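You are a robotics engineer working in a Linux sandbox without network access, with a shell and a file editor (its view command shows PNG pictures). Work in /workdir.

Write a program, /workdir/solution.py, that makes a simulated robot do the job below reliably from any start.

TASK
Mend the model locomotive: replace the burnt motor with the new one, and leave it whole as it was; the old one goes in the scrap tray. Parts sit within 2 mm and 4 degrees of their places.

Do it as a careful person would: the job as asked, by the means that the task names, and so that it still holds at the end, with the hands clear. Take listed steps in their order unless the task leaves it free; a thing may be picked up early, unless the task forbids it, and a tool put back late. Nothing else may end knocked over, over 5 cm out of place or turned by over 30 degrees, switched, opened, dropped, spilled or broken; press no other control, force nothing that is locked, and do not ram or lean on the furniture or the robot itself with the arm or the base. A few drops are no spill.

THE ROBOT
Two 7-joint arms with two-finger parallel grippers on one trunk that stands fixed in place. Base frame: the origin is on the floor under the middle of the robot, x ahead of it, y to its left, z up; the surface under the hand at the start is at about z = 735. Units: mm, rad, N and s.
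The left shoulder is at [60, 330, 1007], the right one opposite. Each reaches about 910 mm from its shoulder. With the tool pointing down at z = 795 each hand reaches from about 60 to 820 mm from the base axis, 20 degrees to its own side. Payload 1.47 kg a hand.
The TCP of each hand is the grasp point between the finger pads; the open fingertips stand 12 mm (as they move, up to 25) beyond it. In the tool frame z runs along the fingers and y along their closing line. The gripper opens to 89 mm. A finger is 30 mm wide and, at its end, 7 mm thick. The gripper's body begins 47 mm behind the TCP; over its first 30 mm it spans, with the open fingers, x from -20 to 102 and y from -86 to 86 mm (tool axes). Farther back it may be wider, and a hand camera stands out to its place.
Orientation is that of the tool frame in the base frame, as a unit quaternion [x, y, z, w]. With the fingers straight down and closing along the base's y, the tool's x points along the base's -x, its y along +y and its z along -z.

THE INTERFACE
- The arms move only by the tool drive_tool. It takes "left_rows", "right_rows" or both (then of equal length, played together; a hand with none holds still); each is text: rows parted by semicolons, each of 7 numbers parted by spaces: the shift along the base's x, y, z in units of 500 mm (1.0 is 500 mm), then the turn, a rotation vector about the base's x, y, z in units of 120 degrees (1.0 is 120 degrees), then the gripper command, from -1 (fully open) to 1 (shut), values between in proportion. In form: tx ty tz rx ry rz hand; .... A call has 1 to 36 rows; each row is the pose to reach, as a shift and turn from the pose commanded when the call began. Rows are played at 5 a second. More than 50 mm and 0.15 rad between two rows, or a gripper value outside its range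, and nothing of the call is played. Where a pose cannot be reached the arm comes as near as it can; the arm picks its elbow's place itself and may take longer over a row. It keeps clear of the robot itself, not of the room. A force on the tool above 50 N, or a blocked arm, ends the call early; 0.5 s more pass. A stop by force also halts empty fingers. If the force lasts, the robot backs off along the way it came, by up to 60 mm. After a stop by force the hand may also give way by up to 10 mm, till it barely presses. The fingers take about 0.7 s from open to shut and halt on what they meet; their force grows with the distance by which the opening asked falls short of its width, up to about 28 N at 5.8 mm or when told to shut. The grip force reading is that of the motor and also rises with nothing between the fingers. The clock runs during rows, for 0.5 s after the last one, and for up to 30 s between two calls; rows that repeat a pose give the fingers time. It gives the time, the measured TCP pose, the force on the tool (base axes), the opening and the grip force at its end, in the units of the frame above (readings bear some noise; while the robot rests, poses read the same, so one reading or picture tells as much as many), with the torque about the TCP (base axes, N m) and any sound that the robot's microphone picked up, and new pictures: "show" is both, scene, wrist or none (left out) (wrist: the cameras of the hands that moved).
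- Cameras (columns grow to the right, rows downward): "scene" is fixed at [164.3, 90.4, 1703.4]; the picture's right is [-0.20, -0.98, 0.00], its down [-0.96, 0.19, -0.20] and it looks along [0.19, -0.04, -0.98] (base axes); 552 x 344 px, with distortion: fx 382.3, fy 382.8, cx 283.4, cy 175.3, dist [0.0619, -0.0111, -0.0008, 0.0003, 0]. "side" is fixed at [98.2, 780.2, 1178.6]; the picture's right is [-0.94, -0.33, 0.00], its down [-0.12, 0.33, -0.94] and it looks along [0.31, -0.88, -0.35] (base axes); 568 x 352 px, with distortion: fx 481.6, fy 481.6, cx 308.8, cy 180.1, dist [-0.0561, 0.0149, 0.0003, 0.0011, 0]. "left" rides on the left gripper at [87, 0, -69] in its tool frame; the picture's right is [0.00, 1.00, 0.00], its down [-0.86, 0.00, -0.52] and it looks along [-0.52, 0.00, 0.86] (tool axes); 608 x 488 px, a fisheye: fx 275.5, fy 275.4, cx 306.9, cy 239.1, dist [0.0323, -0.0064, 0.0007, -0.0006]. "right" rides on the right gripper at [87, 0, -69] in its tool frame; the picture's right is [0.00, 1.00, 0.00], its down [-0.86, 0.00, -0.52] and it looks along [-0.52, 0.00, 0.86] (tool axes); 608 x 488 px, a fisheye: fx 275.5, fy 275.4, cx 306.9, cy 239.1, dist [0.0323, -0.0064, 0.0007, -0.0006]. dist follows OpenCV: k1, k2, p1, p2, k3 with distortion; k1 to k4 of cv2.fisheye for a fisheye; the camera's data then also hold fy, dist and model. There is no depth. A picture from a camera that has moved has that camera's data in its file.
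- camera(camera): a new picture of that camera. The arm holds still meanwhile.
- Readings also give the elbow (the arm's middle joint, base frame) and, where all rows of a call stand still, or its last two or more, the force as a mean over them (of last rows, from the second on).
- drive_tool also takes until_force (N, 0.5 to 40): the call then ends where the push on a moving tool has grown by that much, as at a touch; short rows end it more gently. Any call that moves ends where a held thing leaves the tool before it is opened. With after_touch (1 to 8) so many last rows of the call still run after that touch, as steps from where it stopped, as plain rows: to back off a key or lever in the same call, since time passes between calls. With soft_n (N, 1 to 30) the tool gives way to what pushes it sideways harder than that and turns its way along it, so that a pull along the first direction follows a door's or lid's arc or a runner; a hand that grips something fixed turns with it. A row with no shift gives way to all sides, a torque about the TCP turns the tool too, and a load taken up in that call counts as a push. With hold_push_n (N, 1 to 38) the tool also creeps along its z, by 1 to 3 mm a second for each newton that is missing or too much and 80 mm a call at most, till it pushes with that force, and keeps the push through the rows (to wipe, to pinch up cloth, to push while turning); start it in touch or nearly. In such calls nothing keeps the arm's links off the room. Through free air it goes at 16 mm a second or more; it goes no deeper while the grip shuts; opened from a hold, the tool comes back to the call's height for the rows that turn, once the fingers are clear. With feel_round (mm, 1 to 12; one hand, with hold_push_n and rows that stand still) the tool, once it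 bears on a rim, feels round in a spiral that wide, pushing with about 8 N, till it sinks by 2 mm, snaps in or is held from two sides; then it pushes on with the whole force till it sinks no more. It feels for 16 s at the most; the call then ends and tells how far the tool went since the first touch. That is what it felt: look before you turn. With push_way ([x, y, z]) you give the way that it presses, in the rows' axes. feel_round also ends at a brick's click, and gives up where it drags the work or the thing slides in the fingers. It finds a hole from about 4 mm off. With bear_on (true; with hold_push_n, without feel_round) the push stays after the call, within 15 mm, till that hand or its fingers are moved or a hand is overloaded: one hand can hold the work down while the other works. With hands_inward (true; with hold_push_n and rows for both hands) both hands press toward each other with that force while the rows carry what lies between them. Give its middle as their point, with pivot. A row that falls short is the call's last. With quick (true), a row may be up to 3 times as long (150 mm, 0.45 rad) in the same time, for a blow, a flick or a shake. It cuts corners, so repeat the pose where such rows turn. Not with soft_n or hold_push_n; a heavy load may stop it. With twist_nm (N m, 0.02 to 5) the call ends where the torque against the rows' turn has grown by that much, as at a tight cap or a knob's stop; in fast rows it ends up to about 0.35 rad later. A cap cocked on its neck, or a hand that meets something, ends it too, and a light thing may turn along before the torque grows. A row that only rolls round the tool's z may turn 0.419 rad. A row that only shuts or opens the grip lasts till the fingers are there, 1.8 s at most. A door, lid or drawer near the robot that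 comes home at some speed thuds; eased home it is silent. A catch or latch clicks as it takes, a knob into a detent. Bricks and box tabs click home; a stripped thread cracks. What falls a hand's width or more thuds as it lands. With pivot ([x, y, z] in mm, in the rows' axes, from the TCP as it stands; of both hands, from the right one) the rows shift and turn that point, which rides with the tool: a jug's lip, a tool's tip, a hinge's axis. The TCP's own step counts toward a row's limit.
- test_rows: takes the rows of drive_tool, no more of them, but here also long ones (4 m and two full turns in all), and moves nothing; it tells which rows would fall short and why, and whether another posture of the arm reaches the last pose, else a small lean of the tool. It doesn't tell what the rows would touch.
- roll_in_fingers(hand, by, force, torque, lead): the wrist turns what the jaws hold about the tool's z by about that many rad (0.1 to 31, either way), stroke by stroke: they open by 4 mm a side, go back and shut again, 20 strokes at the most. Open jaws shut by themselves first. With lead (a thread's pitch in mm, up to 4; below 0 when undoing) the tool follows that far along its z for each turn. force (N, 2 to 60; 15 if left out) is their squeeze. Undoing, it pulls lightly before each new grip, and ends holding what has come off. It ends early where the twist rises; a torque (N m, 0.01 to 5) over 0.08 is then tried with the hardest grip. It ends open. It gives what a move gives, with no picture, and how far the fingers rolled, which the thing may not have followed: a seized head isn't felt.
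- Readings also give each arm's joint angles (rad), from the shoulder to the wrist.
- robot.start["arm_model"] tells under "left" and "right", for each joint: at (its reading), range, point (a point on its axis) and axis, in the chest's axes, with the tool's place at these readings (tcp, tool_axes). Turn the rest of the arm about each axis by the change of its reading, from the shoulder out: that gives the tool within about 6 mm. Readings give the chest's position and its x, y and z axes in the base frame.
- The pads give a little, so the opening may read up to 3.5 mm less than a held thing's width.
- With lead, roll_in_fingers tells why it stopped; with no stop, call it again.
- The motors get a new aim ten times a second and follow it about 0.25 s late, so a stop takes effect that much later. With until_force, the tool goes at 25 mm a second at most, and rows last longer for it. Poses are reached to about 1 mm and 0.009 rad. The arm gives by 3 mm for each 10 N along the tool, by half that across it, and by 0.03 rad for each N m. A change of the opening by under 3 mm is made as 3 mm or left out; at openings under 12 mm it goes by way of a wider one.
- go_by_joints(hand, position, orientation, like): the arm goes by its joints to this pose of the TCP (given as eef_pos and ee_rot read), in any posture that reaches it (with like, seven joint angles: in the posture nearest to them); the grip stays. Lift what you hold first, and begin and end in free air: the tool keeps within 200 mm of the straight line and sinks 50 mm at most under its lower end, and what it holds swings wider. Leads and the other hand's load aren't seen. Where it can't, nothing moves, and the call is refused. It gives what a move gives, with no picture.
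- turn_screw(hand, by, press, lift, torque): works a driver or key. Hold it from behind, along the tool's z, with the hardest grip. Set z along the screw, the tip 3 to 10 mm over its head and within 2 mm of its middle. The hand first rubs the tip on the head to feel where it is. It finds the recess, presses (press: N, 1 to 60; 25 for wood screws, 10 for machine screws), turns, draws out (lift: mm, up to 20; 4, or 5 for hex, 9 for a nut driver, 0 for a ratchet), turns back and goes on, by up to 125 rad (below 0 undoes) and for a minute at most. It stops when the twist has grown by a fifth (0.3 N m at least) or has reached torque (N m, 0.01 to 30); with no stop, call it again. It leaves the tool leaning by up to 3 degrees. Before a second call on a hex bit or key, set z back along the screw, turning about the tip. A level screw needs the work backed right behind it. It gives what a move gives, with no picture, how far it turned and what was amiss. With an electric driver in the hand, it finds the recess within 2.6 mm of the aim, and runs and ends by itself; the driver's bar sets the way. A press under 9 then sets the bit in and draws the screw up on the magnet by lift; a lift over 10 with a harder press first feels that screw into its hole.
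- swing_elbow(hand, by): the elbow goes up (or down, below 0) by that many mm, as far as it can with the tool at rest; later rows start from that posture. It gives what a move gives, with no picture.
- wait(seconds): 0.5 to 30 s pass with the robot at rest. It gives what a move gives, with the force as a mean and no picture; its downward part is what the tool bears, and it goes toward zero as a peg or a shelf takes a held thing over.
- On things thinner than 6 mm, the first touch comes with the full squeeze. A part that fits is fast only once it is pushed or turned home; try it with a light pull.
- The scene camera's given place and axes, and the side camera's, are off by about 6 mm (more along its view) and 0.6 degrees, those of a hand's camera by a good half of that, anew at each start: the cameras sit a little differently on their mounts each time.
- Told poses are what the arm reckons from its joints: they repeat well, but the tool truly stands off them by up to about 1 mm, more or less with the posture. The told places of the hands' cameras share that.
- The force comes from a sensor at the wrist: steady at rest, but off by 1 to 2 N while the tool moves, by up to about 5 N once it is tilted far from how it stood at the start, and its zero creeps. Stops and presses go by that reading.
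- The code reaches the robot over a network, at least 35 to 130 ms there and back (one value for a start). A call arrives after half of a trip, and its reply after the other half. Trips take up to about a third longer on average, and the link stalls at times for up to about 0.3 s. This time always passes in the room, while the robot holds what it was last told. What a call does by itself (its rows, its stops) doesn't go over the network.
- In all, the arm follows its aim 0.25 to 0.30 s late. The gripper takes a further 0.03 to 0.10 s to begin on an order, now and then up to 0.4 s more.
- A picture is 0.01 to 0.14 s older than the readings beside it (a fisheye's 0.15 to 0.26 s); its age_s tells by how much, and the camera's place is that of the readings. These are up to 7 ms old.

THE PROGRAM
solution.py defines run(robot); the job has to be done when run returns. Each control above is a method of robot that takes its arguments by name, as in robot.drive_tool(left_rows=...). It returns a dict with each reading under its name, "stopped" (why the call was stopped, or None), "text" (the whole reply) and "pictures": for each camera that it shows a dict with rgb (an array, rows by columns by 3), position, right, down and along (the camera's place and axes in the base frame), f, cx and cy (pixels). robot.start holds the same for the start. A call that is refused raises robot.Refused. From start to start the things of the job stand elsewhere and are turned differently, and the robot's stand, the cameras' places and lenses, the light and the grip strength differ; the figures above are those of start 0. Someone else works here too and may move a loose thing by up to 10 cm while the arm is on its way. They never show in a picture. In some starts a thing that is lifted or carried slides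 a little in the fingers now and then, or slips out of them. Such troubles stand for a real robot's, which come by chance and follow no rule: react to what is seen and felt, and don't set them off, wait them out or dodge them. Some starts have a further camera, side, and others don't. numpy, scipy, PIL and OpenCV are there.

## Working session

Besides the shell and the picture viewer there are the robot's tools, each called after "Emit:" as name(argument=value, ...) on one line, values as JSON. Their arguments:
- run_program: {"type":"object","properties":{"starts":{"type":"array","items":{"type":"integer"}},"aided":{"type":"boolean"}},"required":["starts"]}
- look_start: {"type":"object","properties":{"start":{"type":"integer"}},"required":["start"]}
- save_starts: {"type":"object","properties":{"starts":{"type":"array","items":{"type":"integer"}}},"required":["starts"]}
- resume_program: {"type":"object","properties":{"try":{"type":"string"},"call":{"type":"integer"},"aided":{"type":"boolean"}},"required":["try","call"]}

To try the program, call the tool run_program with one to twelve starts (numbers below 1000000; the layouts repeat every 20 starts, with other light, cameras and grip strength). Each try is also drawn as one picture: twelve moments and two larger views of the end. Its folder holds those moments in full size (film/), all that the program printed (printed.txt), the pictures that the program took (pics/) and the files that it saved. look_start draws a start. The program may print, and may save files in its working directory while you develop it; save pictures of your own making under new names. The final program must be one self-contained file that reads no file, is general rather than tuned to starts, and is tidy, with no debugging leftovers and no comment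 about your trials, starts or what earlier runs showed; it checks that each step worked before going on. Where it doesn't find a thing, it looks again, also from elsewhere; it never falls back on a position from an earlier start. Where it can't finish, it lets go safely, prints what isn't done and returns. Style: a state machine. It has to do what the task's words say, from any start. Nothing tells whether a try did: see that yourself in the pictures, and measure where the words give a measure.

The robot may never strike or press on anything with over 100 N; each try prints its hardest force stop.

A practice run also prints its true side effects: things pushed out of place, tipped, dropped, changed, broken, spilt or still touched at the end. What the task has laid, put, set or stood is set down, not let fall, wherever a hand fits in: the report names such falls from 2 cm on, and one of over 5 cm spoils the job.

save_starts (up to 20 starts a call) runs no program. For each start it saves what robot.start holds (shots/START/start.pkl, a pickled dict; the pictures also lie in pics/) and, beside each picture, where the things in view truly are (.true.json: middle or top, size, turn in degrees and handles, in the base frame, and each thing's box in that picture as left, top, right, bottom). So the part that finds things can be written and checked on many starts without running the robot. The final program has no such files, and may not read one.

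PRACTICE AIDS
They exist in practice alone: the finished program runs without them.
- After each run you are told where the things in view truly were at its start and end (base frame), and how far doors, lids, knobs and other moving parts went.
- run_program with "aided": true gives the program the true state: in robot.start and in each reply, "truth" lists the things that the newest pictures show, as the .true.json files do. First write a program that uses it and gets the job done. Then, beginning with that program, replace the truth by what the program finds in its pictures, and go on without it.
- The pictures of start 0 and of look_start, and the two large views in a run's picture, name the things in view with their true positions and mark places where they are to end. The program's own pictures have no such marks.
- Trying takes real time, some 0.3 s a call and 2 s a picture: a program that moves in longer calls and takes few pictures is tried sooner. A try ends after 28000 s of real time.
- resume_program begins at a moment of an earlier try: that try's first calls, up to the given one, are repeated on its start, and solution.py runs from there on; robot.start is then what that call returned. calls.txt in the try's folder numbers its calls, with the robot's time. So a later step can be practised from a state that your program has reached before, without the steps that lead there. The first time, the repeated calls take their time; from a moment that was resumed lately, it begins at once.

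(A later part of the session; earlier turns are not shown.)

View /workdir/runs/039_start108/film.png

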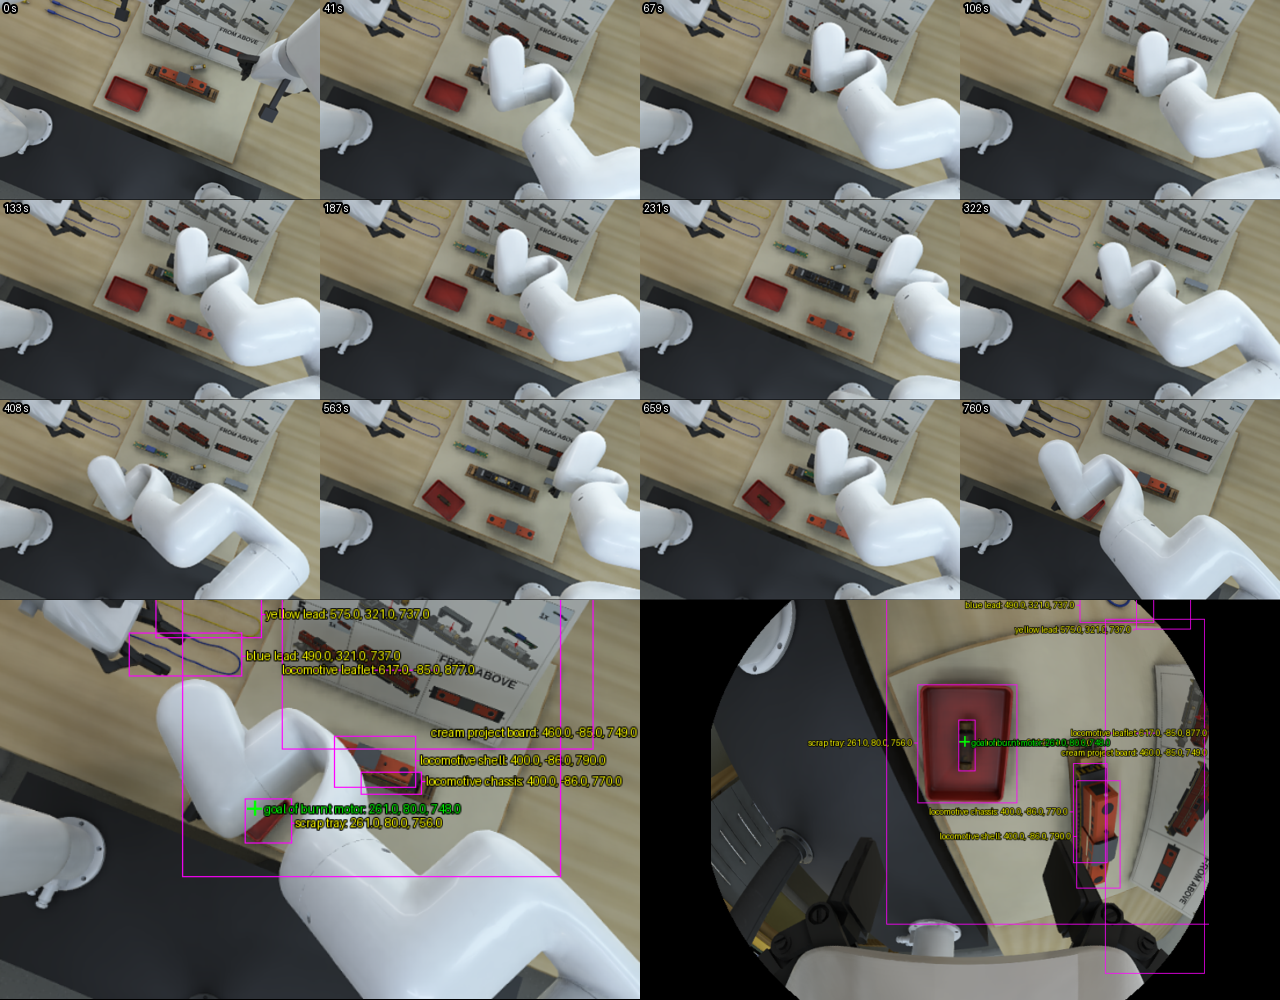

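```bash
cd /workdir; wc -l src/*.py; cat mk.sh
```

```text
  244 src/a_model.py
  301 src/b_vision.py
  179 src/c_hand.py
  877 src/d_job.py
   62 src/dbg.py
   37 src/drop.py
   20 src/fed.py
 1720 total
#!/bin/sh
cd /workdir; cat src/a_model.py src/b_vision.py src/c_hand.py src/d_job.py > prog.py
if [ "$1" = clean ]; then cp prog.py solution.py; else cat prog.py src/dbg.py > solution.py; fi
python3 -m pyflakes prog.py 2>/dev/null; python3 -c "import ast;ast.parse(open('solution.py').read())"
```

```bash
cd /workdir; cat src/a_model.py
```

```text
"""Replace the burnt motor of the model locomotive with the new one.

The right hand takes off shell, decoder, weight and motor while the left one holds the chassis
down, puts the burnt motor in the scrap tray, and builds the locomotive up again. Things are found
by their colours and then measured by fitting their edges in the right hand's camera.

Units are mm, degrees and N. A frame is a 4 x 4 matrix. A thing's frame has its origin under its
middle, x along its length and z up. A hand's frame has its origin at the TCP, the fingers along
-z, closing along y, and the camera on the -x side.
"""
import collections
import contextlib
import dataclasses
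import itertools

import cv2
import numpy as np
from numpy.linalg import inv, norm
from scipy.ndimage import maximum_filter1d
from scipy.optimize import least_squares
from scipy.spatial.transform import Rotation


# ---------------------------------------------------------------------------------------- geometry

def pose(x=0.0, y=0.0, z=0.0, yaw=0.0, pitch=0.0, roll=0.0):
    frame = np.eye(4)
    frame[:3, :3] = Rotation.from_euler('ZYX', [yaw, pitch, roll], degrees=True).as_matrix()
    frame[:3, 3] = x, y, z
    return frame


def numbers(frame):
    """The inverse of pose: x, y, z, yaw, pitch, roll."""
    return np.r_[frame[:3, 3], Rotation.from_matrix(frame[:3, :3]).as_euler('ZYX', degrees=True)]


def carried(frame, points):
    return np.asarray(points, float) @ frame[:3, :3].T + frame[:3, 3]


def raised(frame, by):
    return pose(z=by) @ frame


def levelled(frame):
    return pose(*numbers(frame)[:4])


def level_like(frame, other):
    """The frame made level, at the height of the other."""
    return levelled(raised(frame, other[2, 3] - frame[2, 3]))


def tilt(frame):
    return np.degrees(np.arccos(np.clip(frame[2, 2], -1, 1)))


def facing(frame, like):
    """The frame, or the same turned end for end, whichever points more as like does."""
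    return frame if frame[:3, 0] @ like[:3, 0] >= 0 else frame @ pose(yaw=180)


def box(x0, x1, y0, y1, z0, z1):
    return np.sort(np.reshape([x0, x1, y0, y1, z0, z1], (3, 2)).astype(float))


def within(bounds, points):
    """Whether points lie in a box, as seen from above."""
    return ((points[..., :2] >= bounds[:2, 0]) & (points[..., :2] <= bounds[:2, 1])).all(-1)


def box_skin(bounds, spacing):
    """Points on the faces of a box."""
    axes = [np.linspace(lo, hi, int((hi - lo) / spacing) + 2) for lo, hi in bounds]
    grid = np.stack(np.meshgrid(*axes), -1).reshape(-1, 3)
    return grid[((grid == bounds[:, 0]) | (grid == bounds[:, 1])).any(1)]


def hidden(eye, points, bodies):
    """Which of the points the bodies hide from the eye."""
    covered = np.zeros(len(points), bool)
    for frame, boxes in bodies:
        start = carried(inv(frame), points)
        ray = carried(inv(frame), eye) - start
        ray[abs(ray) < 1e-9] = 1e-9
        for bounds in boxes:
            near, far = (bounds[:, 0] + 0.25 - start) / ray, (bounds[:, 1] - 0.25 - start) / ray
            covered |= np.minimum(near, far).max(1).clip(min=0) < np.maximum(near, far).min(1).clip(max=1)
    return covered


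# ------------------------------------------------------------------------------------------ shapes

def chain(*points):
    return list(zip(points[:-1], points[1:]))


def rectangle(x0, x1, half_width, z):
    return chain((x0, -half_width, z), (x1, -half_width, z), (x1, half_width, z), (x0, half_width, z),
                 (x0, -half_width, z))


def ring(centre, radius, first, second, sides=16):
    angles = np.linspace(0, 2 * np.pi, sides + 1)[:, None]
    rim = np.cos(angles) * first + np.sin(angles) * second
    return chain(*(centre + rim * radius / np.cos(np.pi / sides)))


def both_sides(edges):
    return [np.multiply(edge, (1, side, 1)) for edge in edges for side in (1, -1)]


def both_ends(edges):
    return [np.multiply(edge, (end, 1, 1)) for edge in edges for end in (1, -1)]


def block(colour, x0, x1, half_width, z0, z1):
    return [(colour, box(x0, x1, -half_width, half_width, z0, z1))]


def twin_blocks(colour, x0, x1, *rest):
    return block(colour, x0, x1, *rest) + block(colour, -x1, -x0, *rest)


class Shape:
    """Coloured boxes that fill a thing, and points along the edges that show in a picture."""

    def __init__(self, solids, edges):
        self.solids, self.edges = solids, np.array(edges, float)
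        self.boxes = np.array([bounds for _, bounds in solids])
        self.hull = np.c_[self.boxes[:, :, 0].min(0), self.boxes[:, :, 1].max(0)]
        self.height, self.length, self.middle = self.hull[2, 1], np.ptp(self.hull[0]), self.hull.mean(1)
        self.skin = np.vstack([box_skin(bounds, 3) for bounds in self.boxes])
        points, tangents = [], []
        for start, end in self.edges:
            count = max(1, int(norm(end - start) / 2))
            points += [start + (end - start) * (k + 0.5) / count for k in range(count)]
            tangents += [(end - start) / norm(end - start)] * count
        self.points, self.tangents = np.array(points), np.array(tangents)

    def resting(self, frame, floor):
        """The frame raised or lowered till the thing just touches the floor."""
        return raised(frame, floor - carried(frame, self.skin)[:, 2].min())

    def lying(self, place, pitch=0.0, roll=0.0):
        """The thing's frame when it rests, tilted so, with its middle over a level frame."""
        return self.resting(place @ pose(pitch=pitch, roll=roll) @ pose(*-self.middle), place[2, 3])

    def rolled(self, frame, rolls):
        """The thing's frames when it keeps its middle and its long axis, but has these rolls."""
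        axle = pose(*carried(frame, self.middle), *numbers(frame)[3:5])
        return [axle @ pose(roll=roll) @ pose(*-self.middle) for roll in rolls]

    def colours_from_above(self, x, y):
        """The thing's colour at these places, or '' beside it."""
        colours = np.full(x.shape, '', 'U8')
        for colour, bounds in sorted(self.solids, key=lambda solid: solid[1][2, 1]):
            colours[(x >= bounds[0, 0]) & (x <= bounds[0, 1]) & (y >= bounds[1, 0]) & (y <= bounds[1, 1])] = colour
        return colours

    def level_of(self, colour):
        heights = np.array([bounds[2] for name, bounds in self.solids if name == colour])
        return (heights.min() + heights.max()) / 2


X, Y, Z = np.eye(3)


def shell_shape():
    roof = [(21.15, 18.5 * v, 43.6 - 3.4 * v * v) for v in np.linspace(-1, 1, 7)]
    side = [((24, 13.6, 35.7), (82.5, 13.6, 35.7)), ((24, 15.35, 33.3), (82.5, 15.35, 33.3)),
            ((82.5, 15.35, 0), (82.5, 15.35, 33.3)), ((22, 15.35, 0), (82.5, 15.35, 0)),
            ((19.1, 18.2, 0), (19.1, 18.2, 37)), ((0, 18.5, 40.4), (21.15, 18.5, 40.4))]
    for z in (19.2, 22.8):
        side += [((22, 15.35, z), (82.5, 15.35, z)), ((0, 18.2, z), (18, 18.2, z))]
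    end = [((82.5, -13.6, 35.7), (82.5, 13.6, 35.7)), ((82.5, -15.35, 0), (82.5, 15.35, 0))]
    return Shape(block('orange', -82.5, 82.5, 15.35, 0, 33.3) + block('orange', -82.5, 82.5, 13.6, 0, 35.7)
                 + block('orange', -19.1, 19.1, 18.2, 0, 40) + twin_blocks('slate', 62, 74, 6, 35, 36)
                 + block('slate', -21.15, 21.15, 18.5, 39.2, 40.4) + block('slate', -21.15, 21.15, 8, 40, 42.8),
                 both_ends(both_sides(side) + end + chain(*roof) + ring((68, 0, 36.4), 8, X, Y)))


def decoder_shape():
    traces = [((18, y, 11.9), (60.3, y, 11.9)) for y in (6.7, 8.35)]
    end = (rectangle(25.9, 36.4, 4.1, 12.1) + rectangle(61.2, 66.3, 2.1, 14.1) + both_sides(traces)
           + rectangle(48.2, 58.2, 5, 0) + [((17.1, -9.55, 11.9), (17.1, 9.55, 11.9))])
    return Shape(block('green', -66.1, 66.1, 10, 10.2, 11.9) + block('blue', -17.1, 17.1, 9.55, 11, 18)
                 + twin_blocks('slate', 48.2, 58.2, 5, 0, 10.5),
                 rectangle(-66.1, 66.1, 10, 11.9) + rectangle(-66.1, 66.1, 9.8, 10.2)
                 + rectangle(-17.1, 17.1, 9.55, 18) + both_ends(end))


def weight_shape():
    side = chain((0, 10.4, 17.1), (31.3, 10.4, 17.1), (31.3, 10.4, 0), (41.05, 10.4, 0), (41.05, 10.4, 23))
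    return Shape(block('grey', -41.05, 41.05, 10.4, 17.1, 23) + twin_blocks('grey', 31.3, 41.05, 10.4, 0, 23),
                 rectangle(-41.05, 41.05, 10.4, 23)
                 + both_ends(both_sides(side) + [((x, -10.4, 0), (x, 10.4, 0)) for x in (31.3, 41.05)]))


def motor_shape(body, flywheel):
    side = (chain((0, 8, 17), (14.7, 8, 17), (14.7, 4.05, 20.3))
            + chain((0, 8, 2), (14.7, 8, 2), (14.7, 6.2, 0)))
    end = (both_sides(side) + rectangle(9, 13, 2, 20.3)
           + ring((19.5, 0, 10), 7.2, Y, Z, 14) + ring((25.8, 0, 10), 7.2, Y, Z, 14))
    solids = block(body, -15, 15, 8, 2, 17) + block(body, -15, 15, 6, 0, 18.5) + block(body, -15, 15, 4, 0, 20.3)
    for half_width, half_height in ((6.8, 2.5), (5.1, 5.1), (2.5, 6.8)):
        solids += twin_blocks(flywheel, 19.2, 26.2, half_width, 10 - half_height, 10 + half_height)
    return Shape(solids, rectangle(-14.7, 14.7, 4.05, 20.3) + rectangle(-14.7, 14.7, 6.2, 0) + both_ends(end))


def chassis_shape():
    """The chassis on its track, with the origin in the middle of the deck."""
    def socket(x0, x1, half_width, z, wall):
        return rectangle(x0, x1, half_width, z) + rectangle(x0 + wall, x1 - wall, half_width - wall, z)

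    end = (socket(29.25, 42.9, 12.4, 4.8, 1.4) + socket(45.1, 61.3, 8, 19.1, 2.05)
           + rectangle(71.75, 78.4, 10.7, 9))
    return Shape(block('slate', -105, 105, 18.5, -17, 0) + block('brown', -131, 131, 24, -25, -17)
                 + twin_blocks('brown', 106, 116, 16, -17, -5) + twin_blocks('slate', 29.25, 42.9, 12.4, 0, 4.8)
                 + twin_blocks('slate', 45.1, 61.3, 8, 0, 19.1) + twin_blocks('slate', 71.75, 78.4, 10.7, 0, 9),
                 rectangle(-98.6, 98.6, 18.5, 0) + socket(-18, 18, 10.4, 1.8, 1.7) + both_ends(end))


def tray_shape():
    walls = [('red', box(-65, 65, 41 * side, 45 * side, 0, 25)) for side in (1, -1)]
    return Shape(block('red', -65, 65, 45, 0, 4) + twin_blocks('red', 61, 65, 45, 0, 25) + walls,
                 both_ends([((65, -36, 25), (65, 36, 25))]) + both_sides([((-56, 45, 25), (56, 45, 25))]))


def hand_boxes(width):
    """What a hand fills at this opening: fingers, their links, body and camera."""
    tip, half = -finger_reach(width), width / 2
    boxes = [box(-22, 22, -50, 50, 47, 77), box(-45, 45, -45, 45, 77, 220), box(-104, -68, -18, 18, 47, 100)]
    for side in (1, -1):
        for half_breadth, thickness, z0, z1 in ((15, 8, tip, tip + 15), (15, 14, tip + 15, tip + 35),
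                                                (20, 26, tip + 35, tip + 48), (20, 56 - 0.3 * half, tip + 48, 77)):
            boxes.append(box(-half_breadth, half_breadth, side * half, side * (half + thickness), z0, z1))
    return np.array(boxes)


def finger_reach(width):
    """How far the fingertips stand beyond the TCP."""
    return np.interp(width, [0, 16, 25, 35, 45, 60, 89], [24.5, 25.3, 25.3, 24.6, 23.4, 21.1, 12.1])
```

```bash
cd /workdir; cat src/b_vision.py src/c_hand.py
```

```text
# ------------------------------------------------------------------------------------------ vision

# Ranges of log(R / G), log(B / G) and log(G), each taken relative to the cream board.
COLOURS = {
    'orange': ((0.42, 0.88), (-0.6, -0.03), (-2.0, 0.3)),
    'red': ((0.72, 2.0), (-0.1, 0.25), (-3.0, -0.6)),
    'green': ((-2.0, -0.17), (-0.8, 0.1), (-2.0, 0.3)),
    'blue': ((-1.0, -0.1), (0.4, 2.0), (-2.0, 0.3)),
    'gold': ((-0.02, 0.4), (-2.0, -0.36), (-1.5, 1.0)),
    'grey': ((-0.2, 0.02), (0.085, 0.3), (-0.75, 1.0)),
    'slate': ((-0.2, 0.03), (0.06, 0.3), (-3.0, -0.35)),
    'brown': ((0.05, 0.4), (-0.5, 0.13), (-3.0, -0.65)),
}
COLOUR_SOFTNESS = (0.06, 0.05, 0.2)


def sample(image, pixels):
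    pixels = pixels.astype(np.float32)
    return cv2.remap(image, pixels[..., 0], pixels[..., 1], cv2.INTER_CUBIC)


def camera_frame(picture):
    frame = pose(*picture['position'])
    frame[:3, :3] = Rotation.from_matrix(np.c_[picture['right'], picture['down'], picture['along']]).as_matrix()
    return frame


class View:
    """A picture with its camera. mount corrects the camera's told frame, in the camera's own axes."""

    def __init__(self, picture, told, mount, blockers, board_points):
        self.lens, self.told, self.blockers = picture, told, blockers
        self.camera = told @ pose(*mount)
        self.image = cv2.GaussianBlur(np.asarray(picture['rgb'], np.float32), (0, 0), 0.6)
        self.tones = self.tones_against_board(board_points)

    def project(self, points, camera=None):
        x, y, z = np.moveaxis(carried(inv(self.camera if camera is None else camera), points), -1, 0)
        k = self.lens.get('dist', np.zeros(5))
        if self.lens.get('model') == 'fisheye':
            radius = np.hypot(x, y) + 1e-9
            angle = np.arctan2(radius, z)
            scale = angle * np.polyval([k[3], k[2], k[1], k[0], 1], angle ** 2) / radius
            u, v = x * scale, y * scale
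        else:
            x, y = x / z.clip(min=1), y / z.clip(min=1)
            square = x * x + y * y
            scale = np.polyval([k[4], k[1], k[0], 1], square.clip(max=2))
            u = x * scale + 2 * k[2] * x * y + k[3] * (square + 2 * x * x)
            v = y * scale + 2 * k[3] * x * y + k[2] * (square + 2 * y * y)
        return np.stack([self.lens['cx'] + self.lens['f'] * u,
                         self.lens['cy'] + self.lens.get('fy', self.lens['f']) * v], -1)

    def shows(self, points, bodies=()):
        """Which of the points are in the picture, and hidden by neither the hand nor the bodies."""
        rows, columns = self.image.shape[:2]
        pixels = self.project(points)
        inside = (pixels > 4).all(1) & (pixels < (columns - 5, rows - 5)).all(1)
        if self.lens.get('model') == 'fisheye':
            inside &= (norm(pixels - (columns / 2, rows / 2), axis=1) < columns / 2 - 6) & (pixels[:, 1] < 0.84 * rows)
        return inside & ~hidden(self.camera[:3, 3], points, [*self.blockers, *bodies])

    def tones_against_board(self, board_points):
        seen = board_points[self.shows(board_points)]
        colours = sample(self.image, self.project(seen)[None])[0] if len(seen) > 50 else self.image.reshape(-1, 3)
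        bright = colours[colours[:, 1] >= np.percentile(colours[:, 1], 30)]
        middle = np.median(bright[:, 1]) + 8
        board = middle * np.median((bright + 8) / (bright[:, 1:2] + 8), axis=0)
        red, green, blue = np.moveaxis(np.log((self.image + 8) / board), -1, 0)
        return np.dstack([red - green, blue - green, green]).astype(np.float32)

    def likeness(self, colour, points):
        """From 0 to 1, how well a grid of points has this colour."""
        tones, ranges = sample(self.tones, self.project(points)), np.array(COLOURS[colour])
        depth = np.minimum(tones - ranges[:, 0], ranges[:, 1] - tones) / COLOUR_SOFTNESS
        return (0.5 + depth.min(-1)).clip(0, 1).astype(np.float32)

    def contrasts(self, points, tangents, reach):
        """The contrast across edges, every quarter pixel up to reach pixels to either side."""
        pixels = self.project(points)
        along = self.project(points + 0.5 * tangents) - pixels
        along /= norm(along, axis=1, keepdims=True) + 1e-9
        normals = along[:, ::-1] * (1, -1)
        across = np.arange(-reach - 0.5, reach + 0.51, 0.25)[:, None] * normals[:, None]
        strips = sum(sample(self.image, (pixels + slide * along)[:, None] + across) for slide in (-1.5, 0, 1.5)) / 3
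        return pixels, normals, norm(strips[:, 4:] - strips[:, :-4], axis=2)


def spot(view, shape, centre, radius, floor, allowed=None):
    """The level frame near centre where the shape's colours match the picture best, and the score."""
    cell = 1.0 if radius < 40 else 2.0
    size = norm(shape.hull[:2, 1]) + 10
    kernel_x, kernel_y = np.meshgrid(*[np.arange(-int(size / cell), int(size / cell) + 1) * cell] * 2)
    names = sorted(set(shape.colours_from_above(kernel_x, kernel_y).ravel()) - {''})
    steps = np.arange(-radius - size, radius + size, cell)
    x, y = np.meshgrid(centre[0] + steps, centre[1] + steps)
    maps = {name: view.likeness(name, np.dstack([x, y, 0 * x + floor + shape.level_of(name)])) for name in names}
    near = np.hypot(x - centre[0], y - centre[1]) <= radius
    if allowed:
        near &= allowed(np.dstack([x, y, 0 * x + floor]))
    best = (-np.inf, None)
    for yaw in np.arange(-90, 90, 5.0):
        cos, sin = np.cos(np.radians(yaw)), np.sin(np.radians(yaw))
        colours = shape.colours_from_above(cos * kernel_x + sin * kernel_y, cos * kernel_y - sin * kernel_x)
        distance = cv2.distanceTransform((colours == '').astype(np.uint8), cv2.DIST_L2, 3) * cell
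        halo = (distance > 2) & (distance < 9)
        score = near * 1.0
        for name in names:
            kernel = (colours == name) / (colours == name).sum() - halo / halo.sum()
            score *= cv2.filter2D(maps[name], -1, kernel.astype(np.float32)).clip(min=0) ** (1 / len(names))
        at = np.unravel_index(score.argmax(), score.shape)
        if score[at] > best[0]:
            best = (score[at], pose(x[at], y[at], floor, yaw))
    return best[1], best[0]


class Cloud:
    """How well each place in a region has each of a shape's colours, in several views at once.

    It serves to find a thing that may lie any way up. The region is a box in the given frame; of
    its places, only those count that free accepts. Slate, which the chassis has too, is left
    out; blue, which may be underneath, counts only where it helps.
    """

    def __init__(self, views, shape, frame, bounds, cell, free, bodies):
        self.shape, self.corner, self.cell = shape, frame @ pose(*bounds[:, 0]), cell
        self.random = np.random.default_rng(0)
        self.size = np.ceil(np.ptp(bounds, axis=1) / cell).astype(int)
        grid = carried(self.corner, np.indices(self.size).reshape(3, self.size[0], -1).transpose(1, 2, 0) * cell)
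        self.points = grid.reshape(-1, 3)
        counted = free(self.points) & np.pad(np.ones(self.size - 2, bool), 1).ravel()
        self.volumes, self.probes = [], []
        self.colours = np.array(sorted({colour for colour, _ in shape.solids} - {'slate'}))
        for colour in self.colours:
            likeness = np.array([0.1 + 0.9 * view.likeness(colour, grid).ravel() for view in views])
            some = np.flatnonzero(counted & (likeness.max(0) > 0.35))
            for row, view in zip(likeness, views):
                row[some[~view.shows(self.points[some], bodies)]] = 0.45
            self.volumes.append((likeness.prod(0) ** (1 / len(views)) - 0.1) / 0.9 * counted)
            self.probes.append(self.scatter(colour))
        sizes = np.ptp(shape.hull, axis=1)
        self.halo = np.vstack([np.where(axis, end * (sizes / 2 + 5), sizes * self.random.uniform(-0.4, 0.4, (20, 3)))
                               for axis in np.eye(3) for end in (1, -1)])

    def scatter(self, colour):
        """Points that fill the shape where it has this colour, told from its middle."""
        boxes = np.array([bounds for name, bounds in self.shape.solids if name == colour])
        sizes = np.ptp(boxes, axis=2)
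        chosen = self.random.choice(len(boxes), 100, p=sizes.prod(1) / sizes.prod(1).sum())
        points = boxes[chosen].mean(2) + (sizes[chosen] - 1) * self.random.uniform(-0.5, 0.5, (100, 3))
        return points[self.shape.colours_from_above(*points.T[:2]) == colour] - self.shape.middle

    def scores(self, guesses):
        """How much more the shape has its colours than its surroundings, for rows of middle and angles."""
        turns = self.corner[:3, :3].T @ Rotation.from_euler('ZYX', guesses[:, 3:], degrees=True).as_matrix()
        middles = carried(inv(self.corner), guesses[:, :3])

        def cells(points):
            index = np.rint((turns @ points.T + middles[..., None]) / self.cell).astype(int)
            return np.ravel_multi_index(index.swapaxes(0, 1), self.size, mode='clip')

        halo, slant = cells(self.halo), self.shape.length * abs(turns[:, 2, 0])
        contrasts = np.array([volume[cells(probes)].mean(1) - volume[halo].mean(1)
                              for volume, probes in zip(self.volumes, self.probes)])
        return np.maximum(contrasts.mean(0), contrasts[self.colours != 'blue'].mean(0)) - slant / 1000

    def best(self, count=6000):
        """The frame that scores best, bred from random guesses, and its score."""
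        random, shape = self.random, self.shape
        odds = sum(volume ** 4 / max((volume ** 4).sum(), 1e-9) for volume in self.volumes) + 1e-12
        angles = np.c_[random.uniform(-90, 90, count), random.normal(0, 18, count), 90 * random.integers(-1, 3, count)]
        offsets = Rotation.from_euler('ZYX', angles, degrees=True).apply(random.choice(np.vstack(self.probes), count))
        guesses = np.c_[random.choice(self.points, count, p=odds / odds.sum()) - offsets, angles]
        for spread in np.geomspace(5, 0.7, 8):
            kept = guesses[np.argsort(-self.scores(guesses))[:150]]
            spreads = spread * np.array([1, 1, 1, 70 / shape.length, 70 / shape.length, 0])
            guesses = np.vstack([kept, np.repeat(kept, 12, 0) + random.normal(0, spreads, (12 * len(kept), 6))])
        scores = self.scores(guesses)
        return pose(*guesses[scores.argmax()]) @ pose(*-shape.middle), scores.max()


def terminals(views, frame, bodies):
    """Above 0 as far as the views show brass terminals on the top of a motor that lies so, below 0 if none."""
    spots, evidence = carried(frame, [(x, 0, 20.4) for x in (11, -11, 5, -5)]), 0.0
    for view in views:
        ray = view.camera[:3, 3] - spots.mean(0)
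        if ray @ frame[:3, 2] > 0.2 * norm(ray) and view.shows(spots, bodies).all():
            blues = sample(view.tones, view.project(spots)[None])[0, :, 1]
            evidence += blues[2:].mean() - blues[:2].mean() - 0.1
    return evidence


class Fit:
    """A shape's frame, refined from a guess until its edges lie on those of the pictures.

    slack says how far the guess may be off, in x, y, z, yaw, pitch and roll of the shape's own axes.
    support is the share of the edges in view that the pictures bear out.
    """

    def __init__(self, views, shape, guess, slack, bodies=()):
        self.views, self.shape, self.guess, self.bodies = views, shape, guess, bodies
        self.slack, self.change, self.support = np.array(slack, float), np.zeros(6), 0.0
        if not self.choose_points():
            return
        for axes, share in (((0, 1, 3), 1), ((0, 2, 4), 1), ((0, 1, 3), 0.4)):
            self.search(axes, share)
        if not self.choose_points():
            return
        for reach in (3, 2, 1.5, 1.5):
            self.refine(reach)
        borne_out = (self.weights > 0.2) & (abs(self.misses(self.change)) < 1)
        lengthwise = abs(self.tangents[:, 0]) > 0.7
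        self.support = min(borne_out[group].sum() / max(group.sum(), 8) for group in (lengthwise, ~lengthwise))

    @property
    def frame(self):
        return self.guess @ pose(*self.change)

    def choose_points(self):
        """Take the points of the edges that show in each view, and not end on."""
        points, tangents = carried(self.frame, self.shape.points), self.shape.tangents @ self.frame[:3, :3].T
        seen = []
        for view in self.views:
            rays = points - view.camera[:3, 3]
            seen.append(view.shows(points, [*self.bodies, (self.frame, self.shape.boxes)])
                        & (abs((rays * tangents).sum(1)) < 0.93 * norm(rays, axis=1)))
        owners, chosen = np.nonzero(seen)
        self.shares = [(self.views[owner], owners == owner) for owner in np.unique(owners)]
        self.points, self.tangents = self.shape.points[chosen], self.shape.tangents[chosen]
        return len(chosen) >= 20

    def measure(self, reach):
        points, tangents = carried(self.frame, self.points), self.tangents @ self.frame[:3, :3].T
        found = [view.contrasts(points[share], tangents[share], reach) for view, share in self.shares]
        self.pixels, self.normals, contrasts = map(np.vstack, zip(*found))
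        return contrasts

    def misses(self, change):
        points = carried(self.guess @ pose(*change), self.points)
        pixels = np.vstack([view.project(points[share]) for view, share in self.shares])
        return ((pixels - self.pixels) * self.normals).sum(1)

    def slopes(self):
        here = self.misses(self.change)
        return np.array([self.misses(self.change + 0.1 * axis) - here for axis in np.eye(6)]).T / 0.1

    def search(self, axes, share):
        """Try a grid of changes along three axes, and keep the one that meets most contrast."""
        axes = list(axes)
        self.measure(1)
        slopes, spans = self.slopes()[:, axes], self.slack[axes] * share
        sweeps = np.percentile(abs(slopes), 90, axis=0) * spans
        counts = np.round(sweeps / 0.8).clip(0, 14).astype(int)
        grid = np.array(list(itertools.product(*[np.arange(-n, n + 1) / max(n, 1) for n in counts])))
        reach = int((abs(slopes) @ spans).max()) + 2
        contrasts = self.measure(reach)
        merit = contrasts / (contrasts + 12)
        merit = maximum_filter1d(merit, max(1, int(2 * (sweeps / counts.clip(min=1)).max())), axis=1)
        columns = np.rint(((grid * spans) @ slopes.T + reach) * 4).astype(np.int32)
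        scores = merit[np.arange(len(merit)), columns].mean(1)
        changes = self.change[axes] + grid * spans
        self.change[axes] = changes[(scores - 0.01 * ((changes / self.slack[axes]) ** 2).sum(1)).argmax()]

    def refine(self, reach):
        """Pair each point with the edge next to it in the picture, and solve for the frame."""
        contrasts = self.measure(reach)
        offsets = np.arange(-reach, reach + 0.01, 0.25)[1:-1]
        before, middle, after = contrasts[:, :-2], contrasts[:, 1:-1], contrasts[:, 2:]
        peaks = np.where((middle >= before) & (middle > after), middle, 0)
        chosen = np.arange(len(peaks)), (peaks * np.exp(-(offsets / reach) ** 2)).argmax(1)
        between = 0.125 * (before - after)[chosen] / (before - 2 * middle + after)[chosen].clip(max=-1e-6)
        self.weights = np.where(peaks[chosen] > 4, (peaks[chosen] / 25).clip(max=1), 0)
        self.pixels = self.pixels + (offsets[chosen[1]] + between.clip(-0.25, 0.25))[:, None] * self.normals
        stiffness = np.diag(4 / self.slack)
        for _ in range(3):
            misses = self.misses(self.change)
            trust = self.weights / np.hypot(1, misses / (0.25 * reach))
            self.change -= np.linalg.lstsq(np.r_[self.slopes() * trust[:, None], stiffness],
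                                           np.r_[misses * trust, stiffness @ self.change], rcond=None)[0]


def calibrate(fits, frame):
    """The camera's mount, and the level frame at the given height, that explain all fits of one thing."""
    start = numbers(frame)

    def unpack(values):
        return values[:6], pose(*(start[:4] + (values[6], values[7], 0, values[8])))

    def residuals(values):
        mount, placed = unpack(values)
        parts = [values[:6] / (4, 4, 4, 0.5, 0.5, 0.5), values[9:] * 8]
        for fit, arm_error in zip(fits, values[9:].reshape(-1, 3)):
            view, = fit.views
            pixels = view.project(carried(placed, fit.points) + arm_error, view.told @ pose(*mount))
            trust = fit.weights / np.hypot(1, fit.misses(fit.change) / 0.4)
            parts.append(((pixels - fit.pixels) * fit.normals).sum(1) * trust)
        return np.concatenate(parts)

    return unpack(least_squares(residuals, np.zeros(9 + 3 * len(fits)), max_nfev=12).x)


# ------------------------------------------------------------------------------------------- hands

OPEN = 89.0
TOOL_TO_HAND = np.diag([-1.0, 1.0, -1.0, 1.0])
SHOULDER, ARM_LENGTH, WRIST = (60.0, 330.0), 700.0, 300.0


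class Trouble(Exception):
    """A step did not work out."""


class OutOfReach(Trouble):
    """The arm, in the posture that it has, falls short of a pose."""


class Hand:
    """One arm. readings is the newest reply of the robot, and is shared by both hands."""

    def __init__(self, robot, side, readings):
        self.robot, self.side, self.readings, self.opening = robot, side, readings, OPEN
        self.mirror = 1 if side == 'left' else -1

    @property
    def frame(self):
        tool = pose(*self.readings[self.side + '_eef_pos'])
        tool[:3, :3] = Rotation.from_quat(self.readings[self.side + '_ee_rot']).as_matrix()
        return tool @ TOOL_TO_HAND

    @property
    def force(self):
        return np.array(self.readings[self.side + '_wrist_force'], float)

    @property
    def width(self):
        return float(self.readings[self.side + '_gripper_width'])

    @property
    def holds(self):
        return self.opening == 0 and self.width > 3

    def heard(self, *sounds):
        lines = [line for line in self.readings['text'].splitlines() if line.startswith('heard')]
        return any(sound in line for sound in sounds for line in lines)

    def unwound(self, frame):
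        """A frame's numbers, with the yaw counted the way that this wrist can turn."""
        values, middle = numbers(frame), 145 * self.mirror
        values[3] = (values[3] - middle + 180) % 360 - 180 + middle
        return values

    def posture(self, frame):
        """Roughly the joint angles that reach an upright frame with the elbow up."""
        x, y, _, yaw, _, _ = self.unwound(frame)
        inward = np.arctan2(SHOULDER[1] - self.mirror * y, x - SHOULDER[0])
        return [inward, 0.0, 0.0, 2.0, 0.0, 1.2, inward + self.mirror * np.radians(yaw) - np.pi]

    def stretch(self, wrist):
        """Roughly how far places of the wrist lie beyond the arm's reach; below 0, within it."""
        return norm(wrist[..., :2] * (1, self.mirror) - SHOULDER, axis=-1) - ARM_LENGTH

    def reaches(self, frame):
        """Roughly whether the arm gets to a frame with some of the wrist's turn to spare."""
        return abs(self.posture(frame)[6]) < 2.75 and self.stretch(carried(frame, (0, 0, WRIST))) < 0

    @property
    def wound_up(self):
        """Whether wide turns of the hand have twisted the upper arm far from its usual posture."""
        return abs(self.readings[self.side + '_joint angles'][2]) > 0.9

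    def swing_to(self, goal):
        """Go by the joints through free air, to end with the elbow up and the wrist unwound."""
        quaternion = Rotation.from_matrix((goal @ TOOL_TO_HAND)[:3, :3]).as_quat()
        self.readings.update(self.robot.go_by_joints(
            hand=self.side, position=goal[:3, 3].tolist(), orientation=quaternion.tolist(),
            like=np.clip(self.posture(goal), -3, 3).tolist()))

    def way(self, goal, step):
        """Frames from here to goal, at most step mm and 7.5 degrees apart."""
        first = self.unwound(self.frame)
        change = self.unwound(goal) - first
        count = max(1, int(np.ceil(max(norm(change[:3]) / step, abs(change[3:]).sum() / 7.5))))
        return [pose(*(first + change * k / count)) for k in range(1, count + 1)]

    def play(self, frames, opening=None, **options):
        """Run through the frames in one call. Tells whether an expected touch ended it."""
        if opening is not None:
            self.opening = min(opening, OPEN)
        here, rows = self.frame, []
        for frame in frames:
            turn = Rotation.from_matrix(frame[:3, :3] @ here[:3, :3].T).as_rotvec() / np.radians(120)
            values = np.r_[(frame - here)[:3, 3] / 500, turn, 1 - 2 * self.opening / OPEN]
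            rows.append(' '.join('%.6f' % value for value in values))
        self.readings.update(self.robot.drive_tool(**{self.side + '_rows': ';'.join(rows)}, **options))
        stopped = self.readings['stopped'] or ''
        if '(left hand): the held thing left' in stopped and (self.opening or self.side == 'right'):
            return False        # The bracing fingers touch a part on both sides, but do not hold it.
        if stopped and ('until_force' not in options or 'held thing' in stopped):
            raise Trouble('the %s hand was stopped: %s' % (self.side, stopped))
        return bool(stopped)

    def move(self, goal, opening=None, step=35, rest=0, **options):
        """Go straight to goal. Tells whether an expected touch ended the move."""
        for _ in range(5):
            rows = self.way(goal, step)
            if self.play(rows[:18] if len(rows) > 22 else rows + [goal] * rest, opening, **options):
                return True
            if len(rows) <= 22 and not self.readings['stopped']:
                break
        miss = numbers(inv(goal) @ self.frame)
        if norm(miss[:3]) > 8 or norm(miss[3:]) > 4:
            raise OutOfReach('the %s hand cannot reach its pose' % self.side)
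        return False

    def roll(self, angle):
        """Turn about the fingers' direction."""
        steps = np.linspace(0, angle, int(abs(angle) / 7.5) + 2)[1:]
        self.play([self.frame @ pose(yaw=step) for step in (*steps, angle)])

    def shift(self, x=0.0, y=0.0, z=0.0):
        """A small step from the commanded pose; the force is read at rest after it."""
        self.play([pose(x, y, z) @ self.frame] * 3)

    def step_straight(self, idle, z):
        """A small step up or down that gives way to the sideways force."""
        self.shift(*(0.35 * (self.force - idle)[:2]).clip(-1.2, 1.2), z)

    def bear(self, idle, force):
        """Step up or down till the hand bears straight down with this force; tells whether it does."""
        for _ in range(12):
            push = self.force - idle
            if abs(push[2] - force) < 3:
                return True
            self.step_straight(idle, np.clip(0.4 * (push[2] - force), -2.5, 3.5))
        return False

    def set_fingers(self, opening):
        self.play([self.frame] * 3, opening)

    def touch(self, depth, force=3.0, step=1.5):
        """Go down till something is met; tells whether that happened within depth."""
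        rows = self.way(raised(self.frame, -depth), max(step, depth / 35))
        return self.play(rows, until_force=force)


class Terrain:
    """The height of whatever stands on the board, widened by a margin."""
    CELL, CELLS = 2.0, 500

    def __init__(self, chassis, bodies, margin):
        self.to_chassis, self.base = inv(chassis), chassis[2, 3]
        across = (np.arange(self.CELLS) - self.CELLS / 2) * self.CELL
        x, y = np.meshgrid(across, across, indexing='ij')
        leaflet = BOARD_LEVEL + ((LEAFLET_FOOT - y) * LEAFLET_SLOPE).clip(max=LEAFLET_HEIGHT)
        self.heights = np.where((y <= LEAFLET_FOOT) & (abs(x) < LEAFLET_HALF_WIDTH), leaflet, -1000).astype(np.float32)
        for points in bodies:
            cells, levels = self.cells(points)
            np.maximum.at(self.heights, cells, levels)
        size = 2 * int(round(margin / self.CELL)) + 1
        self.heights = cv2.dilate(self.heights, cv2.getStructuringElement(cv2.MORPH_ELLIPSE, (size, size)))

    def cells(self, points):
        local = carried(self.to_chassis, points)
        index = np.rint(local[:, :2] / self.CELL + self.CELLS / 2).astype(int).clip(0, self.CELLS - 1)
        return (index[:, 0], index[:, 1]), local[:, 2]

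    def overlap(self, points):
        """How far the points have to rise to be clear of everything; below 0, their room to spare."""
        cells, levels = self.cells(points)
        return (self.heights[cells] - levels).max()

    def share_in(self, points):
        cells, levels = self.cells(points)
        return np.mean(self.heights[cells] > levels)


def hand_skin(width):
    return np.vstack([box_skin(bounds, 5 if bounds[2, 0] < 20 else 10) for bounds in hand_boxes(width)])
```

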